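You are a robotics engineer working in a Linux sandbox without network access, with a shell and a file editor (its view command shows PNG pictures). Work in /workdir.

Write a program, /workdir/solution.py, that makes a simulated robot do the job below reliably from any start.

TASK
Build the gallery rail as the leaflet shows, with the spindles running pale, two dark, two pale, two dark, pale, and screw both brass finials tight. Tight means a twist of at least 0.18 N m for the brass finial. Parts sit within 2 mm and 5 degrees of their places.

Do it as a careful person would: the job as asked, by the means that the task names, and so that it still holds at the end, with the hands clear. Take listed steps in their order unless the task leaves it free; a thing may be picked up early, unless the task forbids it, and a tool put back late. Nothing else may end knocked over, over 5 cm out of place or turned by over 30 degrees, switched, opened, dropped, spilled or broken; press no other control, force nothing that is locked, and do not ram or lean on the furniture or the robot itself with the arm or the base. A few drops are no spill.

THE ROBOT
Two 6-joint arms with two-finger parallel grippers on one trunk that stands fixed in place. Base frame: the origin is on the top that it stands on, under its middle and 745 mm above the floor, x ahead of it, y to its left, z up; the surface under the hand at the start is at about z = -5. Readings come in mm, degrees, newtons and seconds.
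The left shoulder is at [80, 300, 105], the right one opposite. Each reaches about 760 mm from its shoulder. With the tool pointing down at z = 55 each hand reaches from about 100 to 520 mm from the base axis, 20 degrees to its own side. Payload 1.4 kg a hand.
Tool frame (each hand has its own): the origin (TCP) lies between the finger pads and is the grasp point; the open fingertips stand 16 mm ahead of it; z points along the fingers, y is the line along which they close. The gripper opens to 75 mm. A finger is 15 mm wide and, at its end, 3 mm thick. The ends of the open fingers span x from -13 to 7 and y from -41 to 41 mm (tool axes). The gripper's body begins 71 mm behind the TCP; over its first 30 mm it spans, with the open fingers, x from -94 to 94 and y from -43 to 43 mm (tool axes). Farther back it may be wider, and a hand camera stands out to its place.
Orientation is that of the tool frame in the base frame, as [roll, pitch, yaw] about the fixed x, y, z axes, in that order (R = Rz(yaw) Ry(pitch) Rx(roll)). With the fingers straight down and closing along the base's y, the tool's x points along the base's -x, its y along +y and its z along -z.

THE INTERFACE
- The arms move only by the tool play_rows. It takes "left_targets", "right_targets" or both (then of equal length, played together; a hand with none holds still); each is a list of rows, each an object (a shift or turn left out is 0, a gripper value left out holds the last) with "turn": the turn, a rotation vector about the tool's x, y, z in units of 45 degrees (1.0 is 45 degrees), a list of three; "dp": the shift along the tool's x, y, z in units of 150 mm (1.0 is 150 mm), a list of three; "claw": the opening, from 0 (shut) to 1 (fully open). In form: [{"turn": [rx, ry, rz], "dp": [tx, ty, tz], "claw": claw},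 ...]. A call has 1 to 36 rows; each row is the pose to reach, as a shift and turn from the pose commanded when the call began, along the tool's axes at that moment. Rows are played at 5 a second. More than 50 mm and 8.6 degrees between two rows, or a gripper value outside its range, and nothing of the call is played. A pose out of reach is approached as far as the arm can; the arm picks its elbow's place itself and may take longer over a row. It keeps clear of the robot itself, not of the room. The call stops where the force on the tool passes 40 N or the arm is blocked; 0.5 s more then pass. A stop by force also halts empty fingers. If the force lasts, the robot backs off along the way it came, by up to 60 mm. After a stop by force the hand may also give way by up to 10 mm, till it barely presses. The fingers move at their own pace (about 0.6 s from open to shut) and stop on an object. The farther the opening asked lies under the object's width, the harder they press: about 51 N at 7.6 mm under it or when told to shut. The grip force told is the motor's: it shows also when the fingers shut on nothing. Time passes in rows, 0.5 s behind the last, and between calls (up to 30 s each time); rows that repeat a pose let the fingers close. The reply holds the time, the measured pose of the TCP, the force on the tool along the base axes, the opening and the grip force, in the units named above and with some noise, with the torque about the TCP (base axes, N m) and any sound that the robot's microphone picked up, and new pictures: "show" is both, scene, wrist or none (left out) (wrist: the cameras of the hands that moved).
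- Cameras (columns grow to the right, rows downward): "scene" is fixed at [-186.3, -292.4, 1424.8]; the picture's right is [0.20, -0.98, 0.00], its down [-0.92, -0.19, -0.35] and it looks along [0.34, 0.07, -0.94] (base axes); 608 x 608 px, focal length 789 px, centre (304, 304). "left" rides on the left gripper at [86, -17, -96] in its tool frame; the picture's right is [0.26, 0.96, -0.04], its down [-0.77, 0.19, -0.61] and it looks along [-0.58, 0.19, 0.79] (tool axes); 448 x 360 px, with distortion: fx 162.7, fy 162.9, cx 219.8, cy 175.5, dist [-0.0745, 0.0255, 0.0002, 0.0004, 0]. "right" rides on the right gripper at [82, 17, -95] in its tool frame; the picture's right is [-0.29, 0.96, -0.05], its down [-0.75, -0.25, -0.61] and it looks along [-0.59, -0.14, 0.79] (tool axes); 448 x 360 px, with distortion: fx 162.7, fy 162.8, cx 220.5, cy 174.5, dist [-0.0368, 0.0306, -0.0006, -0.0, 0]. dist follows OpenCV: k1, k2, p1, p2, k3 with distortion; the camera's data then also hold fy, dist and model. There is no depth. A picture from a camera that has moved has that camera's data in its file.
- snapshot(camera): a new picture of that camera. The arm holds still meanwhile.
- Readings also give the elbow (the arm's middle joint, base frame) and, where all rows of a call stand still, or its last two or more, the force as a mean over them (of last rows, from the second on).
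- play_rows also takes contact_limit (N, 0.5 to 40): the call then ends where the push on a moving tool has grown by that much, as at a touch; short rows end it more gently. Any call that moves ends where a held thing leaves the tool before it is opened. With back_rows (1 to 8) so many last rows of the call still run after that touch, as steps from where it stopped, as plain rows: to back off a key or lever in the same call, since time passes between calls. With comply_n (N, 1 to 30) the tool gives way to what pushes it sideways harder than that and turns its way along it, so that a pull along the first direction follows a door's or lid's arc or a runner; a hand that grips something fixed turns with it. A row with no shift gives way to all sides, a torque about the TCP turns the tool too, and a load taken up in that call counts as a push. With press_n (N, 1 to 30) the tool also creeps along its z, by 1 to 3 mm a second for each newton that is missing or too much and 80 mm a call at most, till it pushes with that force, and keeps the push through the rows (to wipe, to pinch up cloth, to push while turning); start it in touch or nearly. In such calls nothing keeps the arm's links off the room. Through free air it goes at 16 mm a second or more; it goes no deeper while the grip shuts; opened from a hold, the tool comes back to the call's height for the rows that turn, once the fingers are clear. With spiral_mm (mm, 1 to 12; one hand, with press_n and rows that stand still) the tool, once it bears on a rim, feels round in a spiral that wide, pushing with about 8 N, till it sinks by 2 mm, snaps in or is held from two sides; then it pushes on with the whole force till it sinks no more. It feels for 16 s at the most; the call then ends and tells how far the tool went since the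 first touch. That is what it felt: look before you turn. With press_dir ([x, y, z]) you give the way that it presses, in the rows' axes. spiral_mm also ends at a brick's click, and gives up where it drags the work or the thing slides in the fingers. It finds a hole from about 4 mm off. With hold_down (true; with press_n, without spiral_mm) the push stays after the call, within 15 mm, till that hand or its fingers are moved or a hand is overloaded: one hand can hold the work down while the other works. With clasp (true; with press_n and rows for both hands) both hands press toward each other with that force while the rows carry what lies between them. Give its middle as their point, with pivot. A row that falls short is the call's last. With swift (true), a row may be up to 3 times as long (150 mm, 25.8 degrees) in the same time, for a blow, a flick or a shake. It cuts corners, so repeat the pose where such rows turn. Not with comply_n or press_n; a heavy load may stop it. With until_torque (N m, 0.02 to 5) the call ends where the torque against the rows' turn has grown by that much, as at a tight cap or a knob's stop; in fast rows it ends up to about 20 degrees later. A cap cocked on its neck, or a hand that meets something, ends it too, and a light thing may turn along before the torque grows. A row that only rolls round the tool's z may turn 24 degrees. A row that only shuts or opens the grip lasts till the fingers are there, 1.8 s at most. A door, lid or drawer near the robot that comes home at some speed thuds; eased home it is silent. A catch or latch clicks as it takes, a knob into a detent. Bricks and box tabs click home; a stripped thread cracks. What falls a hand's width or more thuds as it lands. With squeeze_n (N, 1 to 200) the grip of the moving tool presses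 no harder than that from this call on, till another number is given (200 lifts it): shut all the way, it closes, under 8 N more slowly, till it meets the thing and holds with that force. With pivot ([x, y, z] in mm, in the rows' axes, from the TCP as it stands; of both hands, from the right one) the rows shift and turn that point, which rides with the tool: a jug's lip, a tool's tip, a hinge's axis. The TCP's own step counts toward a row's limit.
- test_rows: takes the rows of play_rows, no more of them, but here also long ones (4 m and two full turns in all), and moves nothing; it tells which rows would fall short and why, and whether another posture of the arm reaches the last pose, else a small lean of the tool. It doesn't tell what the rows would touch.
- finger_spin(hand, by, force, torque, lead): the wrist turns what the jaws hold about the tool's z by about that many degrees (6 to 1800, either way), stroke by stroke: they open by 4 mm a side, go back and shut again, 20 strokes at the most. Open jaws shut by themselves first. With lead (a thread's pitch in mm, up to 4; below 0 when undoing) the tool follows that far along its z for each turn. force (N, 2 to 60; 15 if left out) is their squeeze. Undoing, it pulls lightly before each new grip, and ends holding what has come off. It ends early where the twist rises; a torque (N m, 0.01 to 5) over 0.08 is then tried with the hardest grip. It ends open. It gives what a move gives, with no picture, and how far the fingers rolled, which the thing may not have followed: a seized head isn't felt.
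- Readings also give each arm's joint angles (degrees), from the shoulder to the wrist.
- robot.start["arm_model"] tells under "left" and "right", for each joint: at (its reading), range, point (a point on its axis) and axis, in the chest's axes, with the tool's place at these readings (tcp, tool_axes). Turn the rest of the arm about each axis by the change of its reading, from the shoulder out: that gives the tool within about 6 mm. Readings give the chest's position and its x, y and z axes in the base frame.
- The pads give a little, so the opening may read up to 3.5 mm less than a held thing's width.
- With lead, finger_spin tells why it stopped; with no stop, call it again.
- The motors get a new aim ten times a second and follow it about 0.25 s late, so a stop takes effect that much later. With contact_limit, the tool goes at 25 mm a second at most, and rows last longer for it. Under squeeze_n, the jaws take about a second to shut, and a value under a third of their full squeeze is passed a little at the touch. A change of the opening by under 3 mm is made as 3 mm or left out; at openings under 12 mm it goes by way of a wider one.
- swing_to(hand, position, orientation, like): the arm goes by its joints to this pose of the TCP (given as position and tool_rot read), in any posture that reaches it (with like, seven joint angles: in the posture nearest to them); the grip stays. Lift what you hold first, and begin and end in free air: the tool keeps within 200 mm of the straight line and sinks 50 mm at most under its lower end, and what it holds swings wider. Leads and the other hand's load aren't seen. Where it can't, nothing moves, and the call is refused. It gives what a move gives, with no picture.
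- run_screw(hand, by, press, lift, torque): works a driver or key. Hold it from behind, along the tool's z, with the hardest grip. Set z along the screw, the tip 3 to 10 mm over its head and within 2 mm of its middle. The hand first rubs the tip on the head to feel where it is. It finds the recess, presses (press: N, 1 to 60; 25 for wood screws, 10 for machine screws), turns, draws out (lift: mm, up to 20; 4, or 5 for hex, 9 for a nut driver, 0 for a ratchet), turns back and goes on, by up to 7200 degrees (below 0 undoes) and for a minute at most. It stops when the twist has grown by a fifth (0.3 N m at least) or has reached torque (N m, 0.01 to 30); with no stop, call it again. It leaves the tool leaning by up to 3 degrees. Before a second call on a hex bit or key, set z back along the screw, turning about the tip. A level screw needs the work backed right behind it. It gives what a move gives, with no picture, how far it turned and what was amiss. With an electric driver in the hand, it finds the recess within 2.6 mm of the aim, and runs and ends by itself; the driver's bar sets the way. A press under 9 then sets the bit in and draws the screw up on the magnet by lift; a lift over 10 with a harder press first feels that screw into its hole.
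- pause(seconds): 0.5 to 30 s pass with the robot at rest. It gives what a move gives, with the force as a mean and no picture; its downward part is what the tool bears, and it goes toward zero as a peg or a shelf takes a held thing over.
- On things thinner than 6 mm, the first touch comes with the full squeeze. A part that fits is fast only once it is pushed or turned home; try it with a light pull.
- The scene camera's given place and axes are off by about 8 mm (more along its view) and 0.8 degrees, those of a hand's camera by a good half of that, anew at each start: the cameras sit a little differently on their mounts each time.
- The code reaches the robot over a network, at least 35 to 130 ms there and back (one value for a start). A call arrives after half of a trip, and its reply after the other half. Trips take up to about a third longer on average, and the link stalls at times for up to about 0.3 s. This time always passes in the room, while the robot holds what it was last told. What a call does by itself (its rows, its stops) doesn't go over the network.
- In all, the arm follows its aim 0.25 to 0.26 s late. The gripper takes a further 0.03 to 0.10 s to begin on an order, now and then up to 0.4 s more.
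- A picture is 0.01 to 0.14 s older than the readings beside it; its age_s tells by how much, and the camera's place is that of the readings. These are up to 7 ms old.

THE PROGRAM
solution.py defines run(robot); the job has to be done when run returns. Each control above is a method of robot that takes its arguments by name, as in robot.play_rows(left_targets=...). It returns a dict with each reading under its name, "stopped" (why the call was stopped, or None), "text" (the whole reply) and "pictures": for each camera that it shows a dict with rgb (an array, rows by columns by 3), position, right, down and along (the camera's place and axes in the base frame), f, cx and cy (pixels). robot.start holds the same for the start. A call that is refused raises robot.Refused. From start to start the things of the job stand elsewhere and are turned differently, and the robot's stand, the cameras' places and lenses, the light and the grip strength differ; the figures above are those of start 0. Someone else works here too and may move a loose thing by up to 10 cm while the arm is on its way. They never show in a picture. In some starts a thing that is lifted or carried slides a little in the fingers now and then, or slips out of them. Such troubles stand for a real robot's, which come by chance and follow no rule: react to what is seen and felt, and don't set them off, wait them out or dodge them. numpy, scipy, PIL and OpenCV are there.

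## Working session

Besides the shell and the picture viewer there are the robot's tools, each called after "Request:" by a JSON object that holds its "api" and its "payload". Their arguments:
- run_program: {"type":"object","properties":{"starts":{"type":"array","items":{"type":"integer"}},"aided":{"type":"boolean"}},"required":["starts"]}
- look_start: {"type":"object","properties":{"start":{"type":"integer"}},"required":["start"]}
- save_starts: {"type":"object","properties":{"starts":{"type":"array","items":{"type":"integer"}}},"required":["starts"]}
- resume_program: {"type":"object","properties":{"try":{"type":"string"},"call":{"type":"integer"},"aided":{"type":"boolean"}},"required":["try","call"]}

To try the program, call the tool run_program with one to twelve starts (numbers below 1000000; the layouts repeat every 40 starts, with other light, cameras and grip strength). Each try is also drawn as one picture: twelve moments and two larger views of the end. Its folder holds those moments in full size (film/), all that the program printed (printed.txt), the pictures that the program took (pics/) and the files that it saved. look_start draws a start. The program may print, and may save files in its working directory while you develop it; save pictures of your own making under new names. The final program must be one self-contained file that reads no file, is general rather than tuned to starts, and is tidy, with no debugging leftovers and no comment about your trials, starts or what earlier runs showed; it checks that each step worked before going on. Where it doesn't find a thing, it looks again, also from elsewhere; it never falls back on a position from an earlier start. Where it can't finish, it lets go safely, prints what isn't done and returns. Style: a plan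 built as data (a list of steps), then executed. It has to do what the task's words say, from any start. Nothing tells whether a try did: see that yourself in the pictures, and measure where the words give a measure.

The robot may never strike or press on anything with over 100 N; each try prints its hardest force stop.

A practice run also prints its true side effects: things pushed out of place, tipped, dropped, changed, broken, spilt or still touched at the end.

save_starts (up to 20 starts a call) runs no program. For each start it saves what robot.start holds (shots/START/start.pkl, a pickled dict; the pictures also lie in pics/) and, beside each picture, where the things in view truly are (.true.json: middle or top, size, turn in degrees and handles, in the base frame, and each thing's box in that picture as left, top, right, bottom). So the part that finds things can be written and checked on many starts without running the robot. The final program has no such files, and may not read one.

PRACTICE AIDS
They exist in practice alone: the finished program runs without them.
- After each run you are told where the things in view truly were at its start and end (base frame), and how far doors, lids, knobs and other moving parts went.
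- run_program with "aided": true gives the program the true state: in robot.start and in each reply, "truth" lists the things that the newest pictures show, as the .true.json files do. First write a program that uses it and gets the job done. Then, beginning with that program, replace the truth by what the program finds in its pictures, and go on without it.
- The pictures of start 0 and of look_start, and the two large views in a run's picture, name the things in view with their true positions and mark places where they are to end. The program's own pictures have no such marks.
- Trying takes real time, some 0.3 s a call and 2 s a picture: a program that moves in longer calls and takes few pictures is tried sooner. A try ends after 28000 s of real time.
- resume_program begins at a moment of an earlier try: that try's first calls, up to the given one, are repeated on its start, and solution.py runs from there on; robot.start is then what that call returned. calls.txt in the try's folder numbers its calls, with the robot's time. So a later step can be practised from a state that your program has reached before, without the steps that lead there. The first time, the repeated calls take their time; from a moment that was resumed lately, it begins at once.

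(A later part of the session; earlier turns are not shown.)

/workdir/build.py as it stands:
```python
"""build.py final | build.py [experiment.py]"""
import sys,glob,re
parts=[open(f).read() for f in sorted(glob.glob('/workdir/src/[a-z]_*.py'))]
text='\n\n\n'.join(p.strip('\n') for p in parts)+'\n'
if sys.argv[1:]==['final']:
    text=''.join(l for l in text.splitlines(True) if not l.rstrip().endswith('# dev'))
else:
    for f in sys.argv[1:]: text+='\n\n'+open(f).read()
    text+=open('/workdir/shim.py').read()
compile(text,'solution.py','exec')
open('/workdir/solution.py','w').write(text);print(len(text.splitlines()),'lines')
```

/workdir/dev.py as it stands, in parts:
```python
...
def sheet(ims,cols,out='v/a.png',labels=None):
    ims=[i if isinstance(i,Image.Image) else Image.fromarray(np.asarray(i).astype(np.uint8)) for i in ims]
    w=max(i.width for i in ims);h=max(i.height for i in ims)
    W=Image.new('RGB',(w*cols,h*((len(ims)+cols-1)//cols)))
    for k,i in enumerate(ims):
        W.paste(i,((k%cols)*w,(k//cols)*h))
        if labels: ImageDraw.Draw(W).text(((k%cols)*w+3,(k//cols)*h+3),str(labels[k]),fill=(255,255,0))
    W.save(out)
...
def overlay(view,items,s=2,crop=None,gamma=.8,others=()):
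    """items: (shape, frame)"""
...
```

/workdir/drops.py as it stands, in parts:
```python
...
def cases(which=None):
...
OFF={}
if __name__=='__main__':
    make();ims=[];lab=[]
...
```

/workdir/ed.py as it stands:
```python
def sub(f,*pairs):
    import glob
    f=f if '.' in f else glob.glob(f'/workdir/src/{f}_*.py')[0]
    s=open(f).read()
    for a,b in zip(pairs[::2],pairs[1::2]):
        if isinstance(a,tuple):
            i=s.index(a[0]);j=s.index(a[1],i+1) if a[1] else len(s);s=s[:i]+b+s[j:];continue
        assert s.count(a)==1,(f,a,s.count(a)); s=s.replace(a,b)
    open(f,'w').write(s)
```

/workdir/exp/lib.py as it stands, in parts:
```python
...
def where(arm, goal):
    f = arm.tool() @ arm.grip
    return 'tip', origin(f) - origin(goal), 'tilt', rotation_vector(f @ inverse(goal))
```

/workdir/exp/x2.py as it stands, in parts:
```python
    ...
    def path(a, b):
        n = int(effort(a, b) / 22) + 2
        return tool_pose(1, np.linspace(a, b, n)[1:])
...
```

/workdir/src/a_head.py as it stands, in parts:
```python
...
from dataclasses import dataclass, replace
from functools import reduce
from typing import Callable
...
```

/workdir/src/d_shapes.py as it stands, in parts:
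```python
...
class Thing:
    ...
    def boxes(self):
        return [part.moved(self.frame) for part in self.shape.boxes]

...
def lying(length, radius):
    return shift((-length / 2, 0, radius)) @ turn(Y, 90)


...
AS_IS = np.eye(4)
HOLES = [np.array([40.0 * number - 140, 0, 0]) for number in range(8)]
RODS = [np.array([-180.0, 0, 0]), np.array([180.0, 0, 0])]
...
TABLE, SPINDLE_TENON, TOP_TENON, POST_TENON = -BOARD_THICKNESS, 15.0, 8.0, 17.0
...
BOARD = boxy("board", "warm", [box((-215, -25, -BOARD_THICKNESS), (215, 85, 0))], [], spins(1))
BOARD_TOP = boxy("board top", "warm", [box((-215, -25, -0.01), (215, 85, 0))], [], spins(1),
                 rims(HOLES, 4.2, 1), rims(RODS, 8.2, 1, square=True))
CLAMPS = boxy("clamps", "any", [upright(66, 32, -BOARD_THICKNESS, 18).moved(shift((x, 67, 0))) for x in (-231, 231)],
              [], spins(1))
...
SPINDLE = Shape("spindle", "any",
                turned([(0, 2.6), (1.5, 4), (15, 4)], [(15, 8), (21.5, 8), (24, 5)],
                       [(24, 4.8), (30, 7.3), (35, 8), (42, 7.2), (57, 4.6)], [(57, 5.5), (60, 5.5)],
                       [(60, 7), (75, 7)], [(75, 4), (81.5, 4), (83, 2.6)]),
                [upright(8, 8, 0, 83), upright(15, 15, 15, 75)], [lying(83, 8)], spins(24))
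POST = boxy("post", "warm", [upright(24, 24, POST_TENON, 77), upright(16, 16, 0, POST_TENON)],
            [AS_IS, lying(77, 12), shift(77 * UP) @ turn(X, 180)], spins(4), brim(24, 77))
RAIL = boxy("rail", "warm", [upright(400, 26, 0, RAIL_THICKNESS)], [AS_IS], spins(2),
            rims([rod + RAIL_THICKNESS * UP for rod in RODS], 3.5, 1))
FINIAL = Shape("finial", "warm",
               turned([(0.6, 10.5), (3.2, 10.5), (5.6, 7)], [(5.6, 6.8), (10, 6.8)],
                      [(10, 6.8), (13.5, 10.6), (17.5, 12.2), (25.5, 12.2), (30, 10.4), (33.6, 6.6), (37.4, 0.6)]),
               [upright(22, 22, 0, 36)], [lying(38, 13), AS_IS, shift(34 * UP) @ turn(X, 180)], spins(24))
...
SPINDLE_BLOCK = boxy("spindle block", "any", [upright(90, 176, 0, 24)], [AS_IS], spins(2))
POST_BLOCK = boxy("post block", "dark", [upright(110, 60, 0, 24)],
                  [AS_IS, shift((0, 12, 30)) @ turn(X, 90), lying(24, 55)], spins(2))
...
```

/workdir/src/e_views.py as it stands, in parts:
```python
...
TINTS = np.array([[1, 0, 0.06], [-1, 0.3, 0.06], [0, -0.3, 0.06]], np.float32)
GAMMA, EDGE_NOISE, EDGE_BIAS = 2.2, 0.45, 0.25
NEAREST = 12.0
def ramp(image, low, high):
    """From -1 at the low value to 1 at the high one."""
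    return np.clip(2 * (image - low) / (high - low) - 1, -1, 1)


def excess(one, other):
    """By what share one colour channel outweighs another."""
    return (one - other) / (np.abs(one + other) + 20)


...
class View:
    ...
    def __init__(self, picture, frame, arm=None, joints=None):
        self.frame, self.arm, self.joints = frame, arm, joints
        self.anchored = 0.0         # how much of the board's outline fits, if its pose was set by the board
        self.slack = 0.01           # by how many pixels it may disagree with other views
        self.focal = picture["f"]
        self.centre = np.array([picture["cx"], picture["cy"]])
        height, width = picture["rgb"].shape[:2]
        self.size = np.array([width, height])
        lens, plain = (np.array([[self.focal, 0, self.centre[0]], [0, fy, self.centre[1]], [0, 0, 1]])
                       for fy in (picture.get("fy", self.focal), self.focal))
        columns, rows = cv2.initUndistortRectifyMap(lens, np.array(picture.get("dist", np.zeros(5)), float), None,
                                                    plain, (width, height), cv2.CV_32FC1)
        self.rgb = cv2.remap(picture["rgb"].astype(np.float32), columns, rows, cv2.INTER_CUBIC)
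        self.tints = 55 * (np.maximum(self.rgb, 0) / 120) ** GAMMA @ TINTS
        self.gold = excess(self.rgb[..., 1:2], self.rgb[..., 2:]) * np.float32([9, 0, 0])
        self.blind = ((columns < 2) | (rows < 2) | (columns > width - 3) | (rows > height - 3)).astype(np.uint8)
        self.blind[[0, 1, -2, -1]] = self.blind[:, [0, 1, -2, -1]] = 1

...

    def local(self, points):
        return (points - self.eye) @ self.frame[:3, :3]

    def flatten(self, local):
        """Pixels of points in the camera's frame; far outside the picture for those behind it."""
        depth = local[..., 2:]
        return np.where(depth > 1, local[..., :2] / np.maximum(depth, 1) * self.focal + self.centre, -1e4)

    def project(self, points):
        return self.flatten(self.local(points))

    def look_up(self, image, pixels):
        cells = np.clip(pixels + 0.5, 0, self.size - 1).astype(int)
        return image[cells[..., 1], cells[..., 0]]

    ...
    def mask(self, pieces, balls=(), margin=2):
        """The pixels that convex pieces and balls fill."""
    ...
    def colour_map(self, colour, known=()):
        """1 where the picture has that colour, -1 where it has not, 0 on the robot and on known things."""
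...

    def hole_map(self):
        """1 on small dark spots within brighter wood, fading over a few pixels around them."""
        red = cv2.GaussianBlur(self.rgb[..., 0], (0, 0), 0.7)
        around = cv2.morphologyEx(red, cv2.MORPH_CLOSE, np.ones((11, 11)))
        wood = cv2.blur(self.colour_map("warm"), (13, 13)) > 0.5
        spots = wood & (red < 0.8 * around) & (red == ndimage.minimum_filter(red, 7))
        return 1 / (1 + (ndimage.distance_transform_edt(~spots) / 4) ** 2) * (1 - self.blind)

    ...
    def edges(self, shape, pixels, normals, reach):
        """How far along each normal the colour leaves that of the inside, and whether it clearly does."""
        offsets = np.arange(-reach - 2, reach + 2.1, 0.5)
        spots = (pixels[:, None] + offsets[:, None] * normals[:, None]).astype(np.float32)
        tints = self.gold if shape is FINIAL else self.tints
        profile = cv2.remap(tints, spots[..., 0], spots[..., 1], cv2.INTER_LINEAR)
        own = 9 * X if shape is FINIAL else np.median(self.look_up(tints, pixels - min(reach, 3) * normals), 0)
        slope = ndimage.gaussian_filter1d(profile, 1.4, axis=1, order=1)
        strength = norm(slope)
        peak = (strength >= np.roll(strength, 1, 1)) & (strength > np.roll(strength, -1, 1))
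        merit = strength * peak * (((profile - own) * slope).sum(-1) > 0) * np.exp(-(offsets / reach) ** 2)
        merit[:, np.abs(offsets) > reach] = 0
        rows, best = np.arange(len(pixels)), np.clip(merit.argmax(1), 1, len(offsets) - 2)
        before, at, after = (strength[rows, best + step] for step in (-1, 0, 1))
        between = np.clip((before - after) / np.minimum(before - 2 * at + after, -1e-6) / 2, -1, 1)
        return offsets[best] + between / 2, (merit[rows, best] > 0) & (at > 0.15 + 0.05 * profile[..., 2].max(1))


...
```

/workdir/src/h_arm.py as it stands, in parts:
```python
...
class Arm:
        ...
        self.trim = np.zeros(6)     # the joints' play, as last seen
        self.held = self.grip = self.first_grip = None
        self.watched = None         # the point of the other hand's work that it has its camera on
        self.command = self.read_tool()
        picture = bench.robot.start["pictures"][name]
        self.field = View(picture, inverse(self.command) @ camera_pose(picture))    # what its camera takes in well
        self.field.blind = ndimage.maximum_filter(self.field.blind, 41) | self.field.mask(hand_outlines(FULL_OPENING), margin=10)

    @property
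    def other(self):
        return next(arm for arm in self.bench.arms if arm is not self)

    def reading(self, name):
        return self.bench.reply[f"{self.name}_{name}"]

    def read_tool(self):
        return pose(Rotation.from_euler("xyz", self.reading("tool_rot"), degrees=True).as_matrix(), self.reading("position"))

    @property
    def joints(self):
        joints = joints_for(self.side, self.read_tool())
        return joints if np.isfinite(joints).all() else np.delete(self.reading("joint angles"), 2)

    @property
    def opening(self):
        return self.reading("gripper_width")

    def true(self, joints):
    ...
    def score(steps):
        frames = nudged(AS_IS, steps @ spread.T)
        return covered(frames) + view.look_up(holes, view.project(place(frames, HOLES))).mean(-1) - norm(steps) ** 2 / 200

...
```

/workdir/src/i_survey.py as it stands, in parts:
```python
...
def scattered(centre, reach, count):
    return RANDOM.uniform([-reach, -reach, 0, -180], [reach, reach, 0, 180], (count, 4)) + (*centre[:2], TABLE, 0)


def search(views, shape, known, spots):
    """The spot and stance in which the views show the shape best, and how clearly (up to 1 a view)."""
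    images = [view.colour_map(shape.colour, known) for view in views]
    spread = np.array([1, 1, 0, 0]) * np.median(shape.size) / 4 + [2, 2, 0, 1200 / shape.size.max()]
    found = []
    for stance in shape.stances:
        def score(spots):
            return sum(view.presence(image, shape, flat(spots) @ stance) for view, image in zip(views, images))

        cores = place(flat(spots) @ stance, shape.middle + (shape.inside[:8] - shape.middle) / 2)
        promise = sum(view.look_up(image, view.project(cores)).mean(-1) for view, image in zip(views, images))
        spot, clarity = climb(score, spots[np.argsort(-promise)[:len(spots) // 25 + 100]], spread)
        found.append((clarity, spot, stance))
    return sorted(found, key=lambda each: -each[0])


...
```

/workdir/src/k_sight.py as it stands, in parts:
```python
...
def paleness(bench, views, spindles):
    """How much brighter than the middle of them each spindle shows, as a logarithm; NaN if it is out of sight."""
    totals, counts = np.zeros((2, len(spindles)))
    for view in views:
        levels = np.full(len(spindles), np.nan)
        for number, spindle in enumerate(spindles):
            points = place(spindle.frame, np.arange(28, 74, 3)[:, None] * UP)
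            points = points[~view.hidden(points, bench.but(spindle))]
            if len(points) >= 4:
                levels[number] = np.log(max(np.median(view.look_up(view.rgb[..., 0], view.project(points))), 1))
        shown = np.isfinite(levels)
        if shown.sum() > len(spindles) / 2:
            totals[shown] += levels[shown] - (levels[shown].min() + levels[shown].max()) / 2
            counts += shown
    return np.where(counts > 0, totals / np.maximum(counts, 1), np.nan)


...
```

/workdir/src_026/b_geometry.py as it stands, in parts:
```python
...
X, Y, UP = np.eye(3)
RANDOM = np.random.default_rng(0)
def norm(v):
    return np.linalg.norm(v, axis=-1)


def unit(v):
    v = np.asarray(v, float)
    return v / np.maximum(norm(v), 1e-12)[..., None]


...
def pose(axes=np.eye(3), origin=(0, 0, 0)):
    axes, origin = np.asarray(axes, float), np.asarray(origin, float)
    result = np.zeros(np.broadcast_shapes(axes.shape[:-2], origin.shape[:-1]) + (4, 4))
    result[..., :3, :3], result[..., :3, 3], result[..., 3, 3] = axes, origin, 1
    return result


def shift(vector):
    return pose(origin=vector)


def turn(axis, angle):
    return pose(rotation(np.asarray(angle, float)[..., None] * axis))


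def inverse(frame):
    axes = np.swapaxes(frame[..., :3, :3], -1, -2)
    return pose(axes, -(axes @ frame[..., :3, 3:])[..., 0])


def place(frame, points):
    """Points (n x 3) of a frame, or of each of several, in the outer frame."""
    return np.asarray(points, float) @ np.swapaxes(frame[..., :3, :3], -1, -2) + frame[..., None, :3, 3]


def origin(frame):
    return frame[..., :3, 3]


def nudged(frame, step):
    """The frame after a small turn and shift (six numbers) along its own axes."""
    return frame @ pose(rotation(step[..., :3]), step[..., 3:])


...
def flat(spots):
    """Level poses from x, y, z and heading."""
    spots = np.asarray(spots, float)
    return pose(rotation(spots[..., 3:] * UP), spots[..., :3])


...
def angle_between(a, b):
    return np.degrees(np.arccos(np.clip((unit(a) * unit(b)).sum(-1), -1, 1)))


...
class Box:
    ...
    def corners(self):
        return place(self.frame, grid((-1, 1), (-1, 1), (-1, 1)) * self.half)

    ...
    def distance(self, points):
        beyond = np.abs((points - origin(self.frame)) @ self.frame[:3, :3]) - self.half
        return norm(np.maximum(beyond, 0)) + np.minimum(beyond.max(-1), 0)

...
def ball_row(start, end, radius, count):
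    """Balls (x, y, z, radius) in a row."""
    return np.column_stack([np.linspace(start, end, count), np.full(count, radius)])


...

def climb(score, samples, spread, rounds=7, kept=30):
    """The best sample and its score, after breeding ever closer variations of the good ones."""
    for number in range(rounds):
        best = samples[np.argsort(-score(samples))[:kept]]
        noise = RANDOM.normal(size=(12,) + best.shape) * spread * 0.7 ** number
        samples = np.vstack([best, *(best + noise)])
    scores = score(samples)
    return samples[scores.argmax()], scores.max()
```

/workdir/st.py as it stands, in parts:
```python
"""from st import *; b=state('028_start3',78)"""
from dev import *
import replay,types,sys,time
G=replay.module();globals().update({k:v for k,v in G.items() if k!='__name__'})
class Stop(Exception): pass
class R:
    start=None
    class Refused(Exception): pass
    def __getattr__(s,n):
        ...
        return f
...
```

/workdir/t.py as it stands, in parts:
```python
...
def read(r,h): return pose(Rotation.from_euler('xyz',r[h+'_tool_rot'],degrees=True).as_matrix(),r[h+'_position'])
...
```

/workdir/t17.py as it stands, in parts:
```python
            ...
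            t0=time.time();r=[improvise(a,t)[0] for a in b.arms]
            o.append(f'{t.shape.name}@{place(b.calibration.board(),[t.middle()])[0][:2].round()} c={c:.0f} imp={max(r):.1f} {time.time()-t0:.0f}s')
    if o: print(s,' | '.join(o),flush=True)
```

View /workdir/v/a.png

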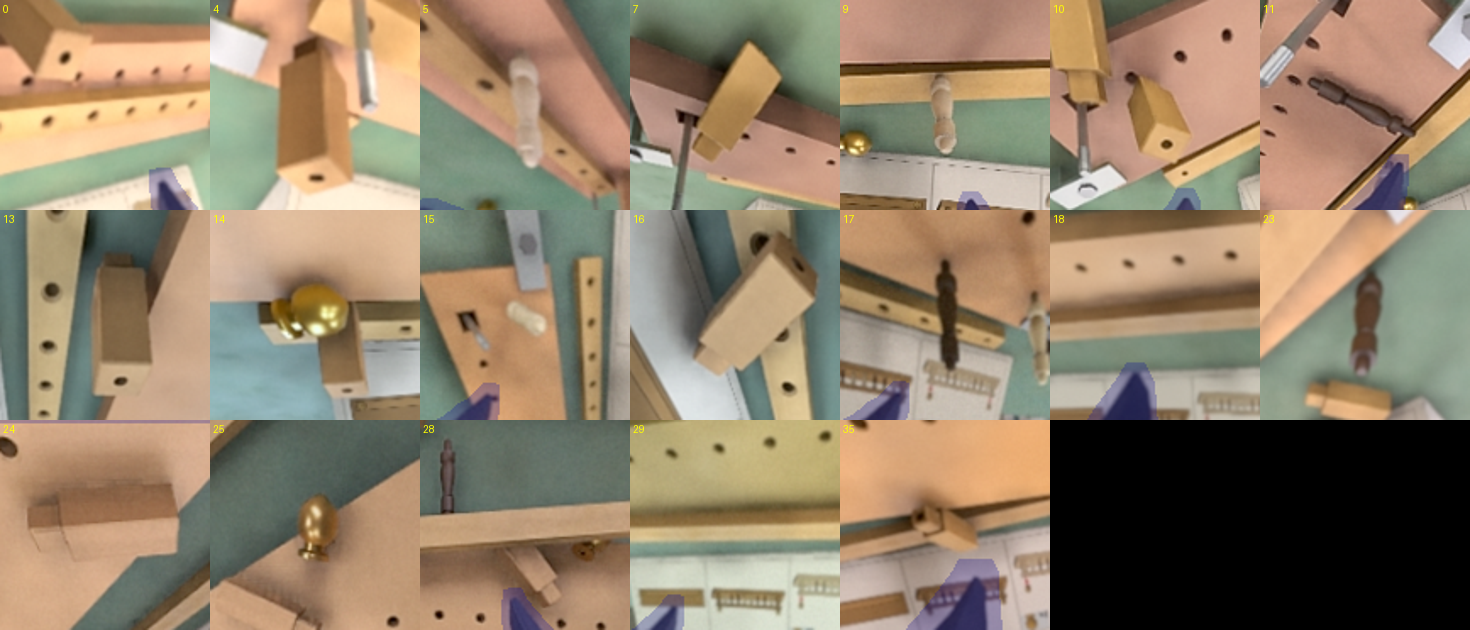

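```bash
cd /workdir && cp -r src src_035 && cat > /tmp/e1.py <<'EOF'
from ed import sub
sub('a','from functools import reduce','from functools import lru_cache, reduce')
sub('b','''


def climb(score, samples, spread, rounds=7, kept=30):
    """The best sample and its score, after breeding ever closer variations of the good ones."""
    for number in range(rounds):
        best = samples[np.argsort(-score(samples))[:kept]]
''','''

def best_of(score, samples, count):
    """The samples that score highest; they are scored in batches, to spare memory."""
    scores = np.concatenate([score(batch) for batch in np.array_split(samples, len(samples) // 1000 + 1)])
    return samples[np.argsort(-scores)[:count]]


def climb(score, samples, spread, rounds=7, kept=30):
    """The best sample and its score, after breeding ever closer variations of the good ones."""
    for number in range(rounds):
        best = best_of(score, samples, kept)
''')
sub('e','''        self.rgb = cv2.remap(picture["rgb"].astype(np.float32), columns, rows, cv2.INTER_CUBIC)
        self.tints = 55 * (np.maximum(self.rgb, 0) / 120) ** GAMMA @ TINTS
        self.gold = excess(self.rgb[..., 1:2], self.rgb[..., 2:]) * np.float32([9, 0, 0])
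''','''        self.image = cv2.remap(np.ascontiguousarray(picture["rgb"], np.uint8), columns, rows, cv2.INTER_CUBIC)
''','''    def local(self, points):''','''    @property
    def rgb(self):
        return self.image.astype(np.float32)

    @lru_cache(maxsize=6)
    def tints(self, brass):
        """The picture in the colours that bring out the edges of wood, or those of brass."""
        if brass:
            return excess(self.rgb[..., 1:2], self.rgb[..., 2:]) * np.float32([9, 0, 0])
        return 55 * (self.rgb / 120) ** GAMMA @ TINTS

    def local(self, points):''',
'''self.gold if shape is FINIAL else self.tints
''','''self.tints(shape is FINIAL)
''')
sub('k','view.look_up(view.rgb[..., 0]','view.look_up(view.image[..., 0]')
sub('i','''        cores = place(flat(spots) @ stance, shape.middle + (shape.inside[:8] - shape.middle) / 2)
        promise = sum(view.look_up(image, view.project(cores)).mean(-1) for view, image in zip(views, images))
        spot, clarity = climb(score, spots[np.argsort(-promise)[:len(spots) // 25 + 100]], spread)
''','''        def promise(spots):
            cores = place(flat(spots) @ stance, shape.middle + (shape.inside[:8] - shape.middle) / 2)
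            return sum(view.look_up(image, view.project(cores)).mean(-1) for view, image in zip(views, images))

        spot, clarity = climb(score, best_of(promise, spots, len(spots) // 25 + 100), spread)
''')
sub('e','''    def hole_map(self):''','''    def stray_map(self, colour, known):
        """The colour map, with 1 also for whatever differs from the bare wood on the board's top."""
        covers = [place(thing.frame, piece) for thing in known if thing.shape is not BOARD for piece in thing.shape.pieces]
        holes = np.vstack([ball_row(HOLES[0], HOLES[-1], 5, len(HOLES)), ball_row(*RODS, 11, 2)])
        bare = cv2.erode(self.mask(BOARD_TOP.pieces, margin=0), np.ones((5, 5))) > self.blind | self.mask(covers, holes)
        image = self.colour_map(colour, known)
        if bare.any():
            shades = np.log(cv2.GaussianBlur(self.rgb, (0, 0), 1)[bare] + 10)
            image[bare] = np.maximum(ramp(norm((shades - np.percentile(shades, 60, 0)) @ UNLIKENESS), 0.6, 1.4), -0.4)
        return image

    def hole_map(self):''','''GAMMA, EDGE_NOISE''','''UNLIKENESS = np.array([[1.3, 12, 0], [1.3, -12, 8], [1.3, 0, -8]])
GAMMA, EDGE_NOISE''')
EOF
PYTHONPATH=/workdir python /tmp/e1.py && python build.py && cat > /tmp/a.py <<'EOF'
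import sys;sys.path.insert(0,'/workdir')
from drops import *
ims=[];lab=[]
for k,name,b,t,V,c in cases([0,4,5,7,10,15,18,24,25,28,29,35]):
    for v in V[-2:]:
        m=v.stray_map(t.shape.colour,b.things);a=overlay(v,[],1,(c[0],62));v.image=np.stack([np.maximum(m,0)*255,np.maximum(m,0)*255,np.maximum(-m,0)*255],-1).astype(np.uint8);v.blind*=0
        ims+=[a,overlay(v,[],1,(c[0],62))];lab+=[k,'']
sheet(ims,12,labels=lab)
EOF
python /tmp/a.py
```

```text
2405 lines
```

View /workdir/v/a.png

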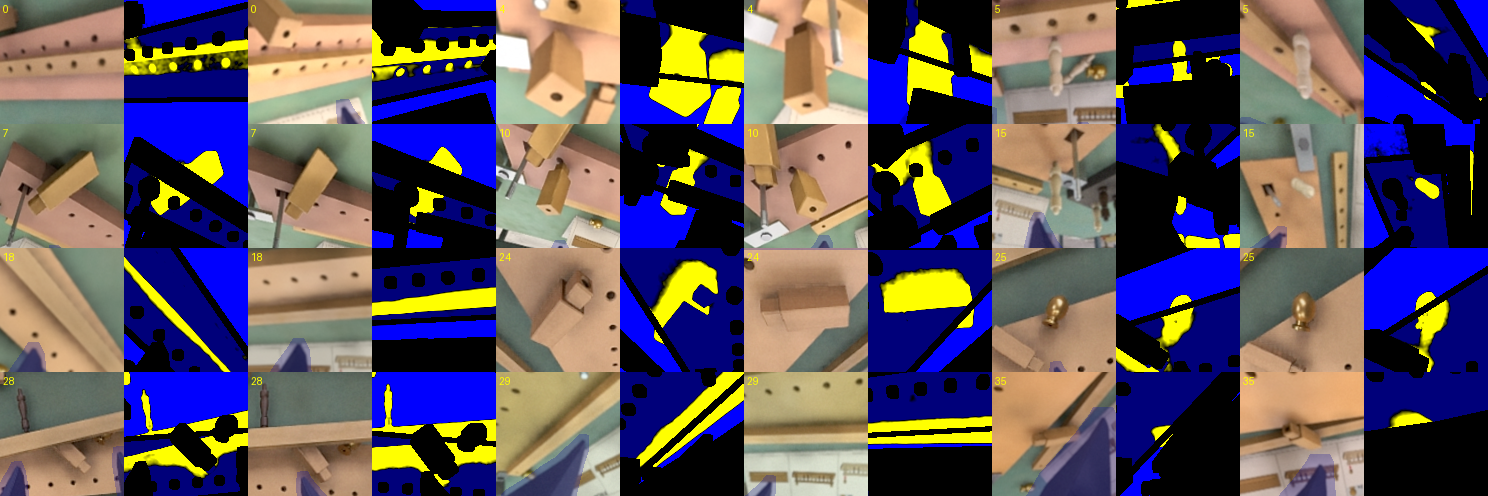

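```bash
cd /workdir && cat > t19.py <<'EOF'
from drops import *
from scipy.spatial import ConvexHull
def creases(shape,count):
    """points, directions, two faces' normals"""
    rows=[]
    for piece in shape.pieces:
        hull=ConvexHull(piece)
        for k in range(3):
            a,b=(piece[hull.simplices[:,(k+s)%3]] for s in (1,2))
            rows.append(np.stack([a,b-a,hull.equations[:,:3],hull.equations[hull.neighbors[:,k],:3]],1))
    rows=np.vstack(rows);bend=angle_between(rows[:,2],rows[:,3])
    w=norm(rows[:,1])*(bend>1)
    if len(shape.twins)>4: w=w*(np.abs(unit(rows[:,1])[:,2])>.1)
    w=np.cumsum(w);u=(np.arange(count)+.5)/count*w[-1];i=np.searchsorted(w,u);rows=rows[i]
    rows[:,0]+=rows[:,1]*(np.arange(count)[:,None]*.618%1);rows[:,1]=unit(rows[:,1])
    return np.moveaxis(rows,1,0)
def edge_maps(view,known,blur):
    s=np.log(cv2.GaussianBlur(view.rgb,(0,0),.8)+10)@np.float32([[.33,1.5,0],[.33,-1.5,1],[.33,0,-1]])
    dy,dx=np.gradient(s,axis=(0,1));c=(dx*dx-dy*dy).sum(-1)+2j*(dx*dy).sum(-1);m=np.sqrt(np.abs(c))
    c=c/np.maximum(np.abs(c),1e-9)*m**2/(m**2+.02**2+(.7*ndimage.maximum_filter(m,5))**2)*1.5
    lines=view.blind.copy()
    for t in known:
        P=[place(t.frame,p) for p in t.shape.pieces]
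        if t.shape in (BOARD,RAIL,SPINDLE_BLOCK):
            for p in P:
                for i,j in itertools.combinations(range(8),2):
                    if i^j in (1,2,4): lines|=view.mask([np.vstack([p[[i,j]],p[[i,j]]+.01])],margin=2)
        else: lines|=view.mask(P,margin=2)
    c=c*(1-lines)
    return [cv2.GaussianBlur(np.stack([c.real,c.imag],-1).astype(np.float32),(0,0),b)*np.hypot(b,1) for b in blur]
def edge_score(view,E,cr,frames,roundish):
    p,t,a,b=cr;between=inverse(view.frame)@frames
    eyes=origin(inverse(between))
    fa=eyes@a.T>(p*a).sum(-1);fb=eyes@b.T>(p*b).sum(-1)
    show=fa!=fb if roundish else fa|fb
    n,i=np.nonzero(show)
    L=place(between,p)[n,i];T=(t@np.swapaxes(between[:,:3,:3],1,2))[n,i]
    u=view.flatten(L);d=unit(view.flatten(L+T)-u);e=view.look_up(E,u)
    s=e[:,0]*(d[:,1]**2-d[:,0]**2)-2*e[:,1]*d[:,0]*d[:,1]
    return np.bincount(n,np.minimum(s,1),len(frames))/np.maximum(show.sum(1),1)
def stray(views,shape,centre,reach,known):
    roundish=len(shape.twins)>4;cr=creases(shape,400 if roundish else 80)
    E=[edge_maps(v,known,(3,1.2)) for v in views];S=[v.stray_map(shape.colour,known) for v in views]
    stances={SPINDLE:[AS_IS,lying(0,0)],POST:[AS_IS,lying(0,0)],FINIAL:[AS_IS,lying(0,0)],RAIL:[AS_IS,turn(X,90)]}[shape];out=[]
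    for st in stances:
        def frames(s,extra=AS_IS): return flat(s[...,:4])@turn(Y,s[...,4])@turn(X,s[...,5])@pose(st[:3,:3])@extra@shift(-shape.middle)
        def blob(F): return sum(v.look_up(im,v.project(place(F,shape.inside[:16]))).mean(-1) for v,im in zip(views,S))/len(views)
        def score(F,k): return sum(edge_score(v,e[k],cr,F,roundish) for v,e in zip(views,E))/len(views)+(.3,.1)[k]*blob(F)
        ang=1200/shape.size.max()
        N=30000;s=np.column_stack([scattered(centre,reach,N),RANDOM.normal(size=(N,2))*(ang*1.3,8)]);s[:,2]+=RANDOM.uniform(5,75,N)
        s=best_of(lambda s:blob(frames(s)),s,4000)
        sp=np.array([5,5,5,ang,ang,15])
        s,c=climb(lambda s:score(frames(s),0),s,sp,rounds=7,kept=50)
        for extra in (AS_IS,turn(X,180))[:1 if shape is RAIL else 2]:
            F0=frames(s,extra)@shift(shape.middle);sp=np.append(np.where(shape.size==shape.size.max(),15,ang/2),shape.size/20+1.5)
            q,c2=climb(lambda q:score(nudged(F0,q)@shift(-shape.middle),1),RANDOM.normal(size=(1000,6))*sp*1.3,sp/1.5)
            out.append((c2,nudged(F0,q)@shift(-shape.middle)))
    return sorted(out,key=lambda e:-e[0])
if __name__=='__main__':
    ims=[];lab=[]
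    for k,name,b,t,V,c in cases(list(map(int,sys.argv[1:]))):
        if not c: continue
        t0=time.time();R=stray(V[-4:],t.shape,c[0]+RANDOM.normal(size=3)*10,40,b.things);F=R[0][1];m=place(F,[t.shape.middle])[0]
        print(k,t.shape.name,[round(float(r[0]),2) for r in R],(m-c[0]).round(),round(angle_between(F[:3,2],UP)),c[1],f'{time.time()-t0:.0f}s',flush=True)
        ims.append(overlay(V[-1],[(t.shape,F)],1.3,(c[0],62)));lab.append(k)
    sheet(ims,9,labels=lab)
EOF
python t19.py
```

```text
0 rail [0.64, 0.64] [  2.  22. -50.] 69 180 1s
2 finial [0.95, 0.88, 0.86, 0.81] [-3.  1. -0.] 89 90 2s
3 spindle [0.79, 0.79, 0.73, 0.73] [-1. -1.  1.] 93 91 2s
4 post [0.57, 0.5, 0.38, 0.35] [-38.  83. -55.] 91 0 1s
5 spindle [0.52, 0.52, 0.52, 0.52] [-18. -23. -67.] 84 0 2s
6 rail [1.0, 1.0] [1. 4. 3.] 13 0 1s
7 post [0.59, 0.59, 0.58, 0.57] [ -5.  -8. -10.] 54 125 1s
8 finial [0.71, 0.65, 0.64, 0.63] [-1.  4. -3.] 42 90 2s
9 spindle [0.46, 0.42, 0.41, 0.4] [ 3.  3. 23.] 175 0 2s
10 post [0.57, 0.55, 0.49, 0.48] [4. 4. 1.] 3 0 1s
11 spindle [0.64, 0.63, 0.63, 0.62] [  7.  -1. -14.] 87 91 2s
12 rail [0.95, 0.84] [ 0. -0. -5.] 1 180 1s
13 post [0.53, 0.53, 0.42, 0.42] [ 0. -6.  0.] 1 0 1s
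14 finial [0.57, 0.57, 0.56, 0.53] [  5. -16. -13.] 18 90 2s
15 spindle [0.51, 0.48, 0.4, 0.4] [-1. -2.  1.] 2 0 2s
16 post [0.3, 0.29, 0.21, 0.16] [-83. -15. -12.] 83 90 1s
17 spindle [0.56, 0.54, 0.52, 0.51] [  0.  -2. -11.] 2 0 2s
18 rail [0.67, 0.66] [-17. -12.  -7.] 61 1 1s
19 post [0.7, 0.7, 0.58, 0.57] [0. 3. 0.] 89 90 1s
20 finial [0.53, 0.5, 0.5, 0.48] [-6.  3.  4.] 165 90 2s
21 spindle [0.99, 0.98, 0.85, 0.85] [-1.  0.  3.] 91 91 2s
22 post [0.72, 0.69, 0.55, 0.53] [-1.  2.  0.] 88 90 1s
23 spindle [0.63, 0.62, 0.58, 0.57] [ 0.  1. -2.] 1 0 2s
24 post [0.5, 0.5, 0.39, 0.38] [-1. -0. -1.] 89 90 1s
25 finial [0.63, 0.61, 0.55, 0.51] [1. 2. 0.] 29 90 2s
26 post [0.76, 0.76, 0.56, 0.56] [-1.  0. -0.] 90 90 1s
27 spindle [0.61, 0.59, 0.56, 0.53] [-0. -1.  1.] 71 71 2s
28 rail [0.59, 0.44] [ 0. -0.  1.] 2 2 1s
29 rail [0.81, 0.79] [-1.  9. -9.] 46 1 1s
35 post [0.37, 0.37, 0.37, 0.36] [  9.   1. -24.] 131 101 1s
36 rail [1.02, 1.01] [ 3. -4. -1.] 97 90 1s
```

View /workdir/v/a.png

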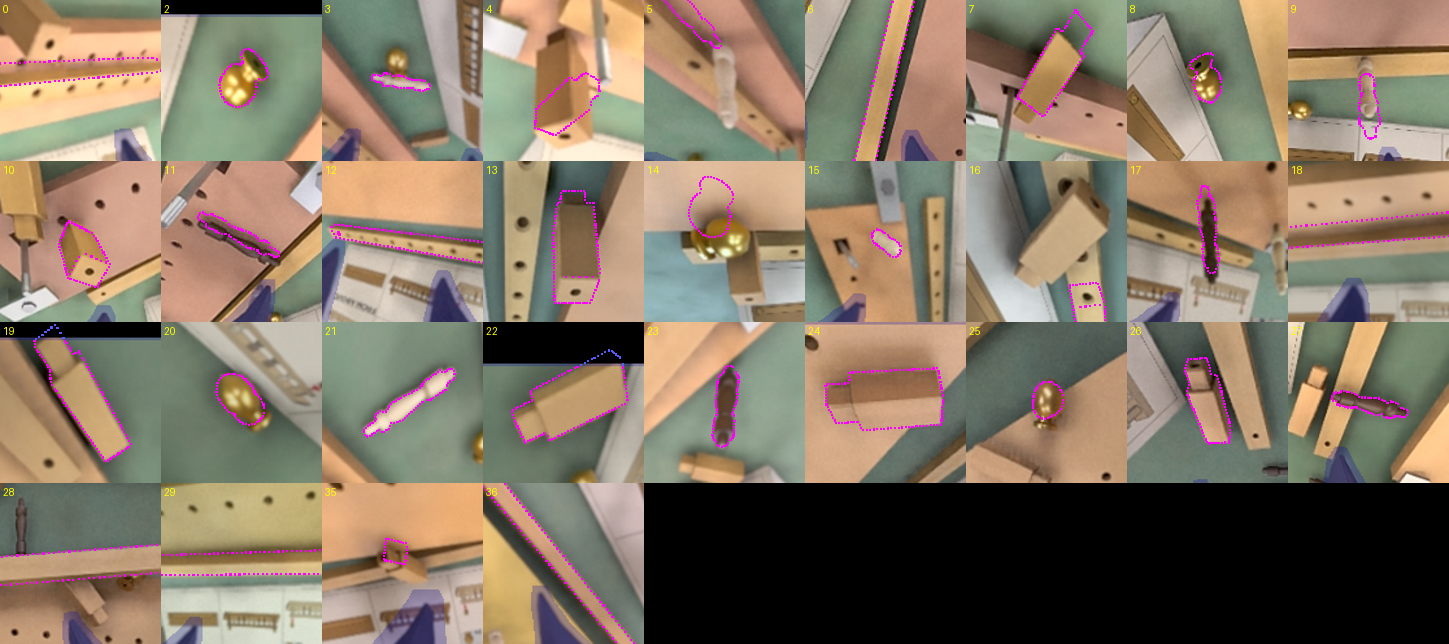

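```bash
cd /workdir && python - <<'EOF'
s=open('t19.py').read()
i=s.index('def stray(');j=s.index("if __name__")
s=s[:i]+'''def dropped(frames,skin,known):
    P=place(frames,skin);g=np.full(P.shape[:-1],TABLE)
    for part in (p for t in known if t.shape in (BOARD,CLAMPS,RAIL,SPINDLE_BLOCK,POST_BLOCK) for p in t.boxes()):
        top=part.corners()[:,2].max();Q=P.copy();Q[...,2]=top-3
        g=np.where(part.distance(Q)<0,np.maximum(g,top),g)
    return shift((g-P[...,2]).max(-1)[...,None]*UP)@frames
def stray(views,shape,centre,reach,known):
    roundish=len(shape.twins)>4;cr=creases(shape,400 if roundish else 80);skin=cr[0][::5 if roundish else 1]
    E=[edge_maps(v,known,(3,1.2)) for v in views];S=[v.stray_map(shape.colour,known) for v in views]
    stances=[AS_IS,turn(X,90)] if shape is RAIL else [AS_IS,turn(X,180),lying(0,0)];out=[];ang=1200/shape.size.max()
    for st,lean in [(st,0) for st in stances]+[(stances[0 if shape is RAIL else -1],1)]*2:
        def frames(s): return dropped(flat(s[...,:4])@turn(Y,s[...,4])@turn(X,s[...,5])@pose(st[:3,:3])@shift(-shape.middle),skin,known)
        def blob(F): return sum(v.look_up(im,v.project(place(F,shape.inside[:16]))).mean(-1) for v,im in zip(views,S))/len(views)
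        def score(F,k): return sum(edge_score(v,e[k],cr,F,roundish) for v,e in zip(views,E))/len(views)+(.3,.1)[k]*blob(F)
        N=6000;s=np.column_stack([scattered(centre,reach,N),RANDOM.normal(size=(N,2))*(ang*1.3,15)*lean])
        s=best_of(lambda s:blob(frames(s)),s,1500)
        sp=np.array([5,5,0,ang,ang/2*lean,10*lean])
        s,c=climb(lambda s:score(frames(s),0),s,sp,rounds=6,kept=40)
        F0=frames(s);along=np.append(F0[:2,shape.size.argmax()]*shape.size.max()/12,np.zeros(4))
        s=s+RANDOM.normal(size=(1000,6))*sp*.7+RANDOM.normal(size=(1000,1))*along;s[::2,3]+=180
        s,c=climb(lambda s:score(frames(s),1),s,sp/2)
        out.append((c-.05*lean,frames(s)))
    return sorted(out,key=lambda e:-e[0])
'''+s[j:]
open('t19.py','w').write(s)
EOF
python t19.py | sed -E 's/ +/ /g'
```

```text
0 rail [0.77, 0.73, 0.72, 0.43] [-0. 1. 0.] 0 180 3s
2 finial [0.92, 0.88, 0.87, 0.68, 0.63] [-3. 0. -1.] 90 90 4s
3 spindle [0.72, 0.71, 0.71, 0.11, 0.1] [-1. -0. 0.] 94 91 4s
4 post [0.49, 0.24, 0.23, 0.22, 0.17] [-0. 2. -1.] 0 0 4s
5 spindle [0.44, 0.44, 0.42, 0.34, 0.25] [ -5. -45. -33.] 87 0 4s
6 rail [0.99, 0.95, 0.95, 0.58] [2. 3. 0.] 0 0 3s
7 post [0.53, 0.53, 0.2, 0.19, 0.15] [ 2. 4. -0.] 125 125 4s
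8 finial [0.63, 0.61, 0.6, 0.54, 0.5] [-0. 3. -1.] 90 90 4s
9 spindle [0.43, 0.36, 0.33, 0.33, 0.33] [ 3. 3. -1.] 0 0 4s
10 post [0.55, 0.36, 0.35, 0.35, 0.24] [ 4. 5. -0.] 0 0 4s
11 spindle [0.63, 0.62, 0.6, 0.14, 0.12] [ 4. 3. -1.] 90 91 5s
12 rail [0.94, 0.89, 0.89, 0.68] [ 1. -4. 0.] 0 180 3s
13 post [0.53, 0.36, 0.25, 0.23, 0.23] [ 1. -6. 0.] 0 0 4s
14 finial [0.47, 0.46, 0.41, 0.38, 0.34] [ -4. -14. 4.] 149 90 5s
15 spindle [0.51, 0.49, 0.44, 0.23, 0.21] [-1. -2. 0.] 0 0 5s
16 post [0.24, 0.23, 0.23, 0.09, 0.09] [-71. -22. 7.] 96 90 4s
17 spindle [0.5, 0.49, 0.45, 0.45, 0.22] [-1. -2. 0.] 0 0 5s
18 rail [0.55, 0.51, 0.51, 0.49] [13. 2. -1.] 0 1 3s
19 post [0.69, 0.65, 0.64, 0.27, 0.19] [1. 3. 0.] 90 90 3s
20 finial [0.48, 0.47, 0.42, 0.42, 0.4] [-4. 2. 4.] 156 90 4s
21 spindle [0.9, 0.9, 0.89, 0.11, 0.11] [-0. 0. 2.] 94 91 4s
22 post [0.72, 0.67, 0.67, 0.23, 0.13] [-1. 2. 0.] 90 90 4s
23 spindle [0.63, 0.59, 0.54, 0.29, 0.25] [0. 1. 0.] 0 0 4s
24 post [0.49, 0.44, 0.44, 0.11, 0.08] [-1. -0. 0.] 90 90 4s
25 finial [0.61, 0.55, 0.55, 0.5, 0.43] [ 1. -0. 0.] 90 90 4s
26 post [0.74, 0.71, 0.71, 0.3, 0.17] [-1. -0. -0.] 90 90 4s
27 spindle [0.52, 0.49, 0.33, 0.18, 0.17] [-0. -2. 3.] 114 71 4s
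28 rail [0.54, 0.53, 0.51, 0.41] [-1. 1. -1.] 2 2 3s
29 rail [0.58, 0.58, 0.49, 0.46] [ 8. 16. -9.] 44 1 3s
35 post [0.23, 0.16, 0.13, 0.1, 0.1] [ -3. -53. 24.] 48 101 3s
36 rail [1.0, 0.96, 0.96, 0.75] [ 2. -5. 0.] 90 90 3s
```

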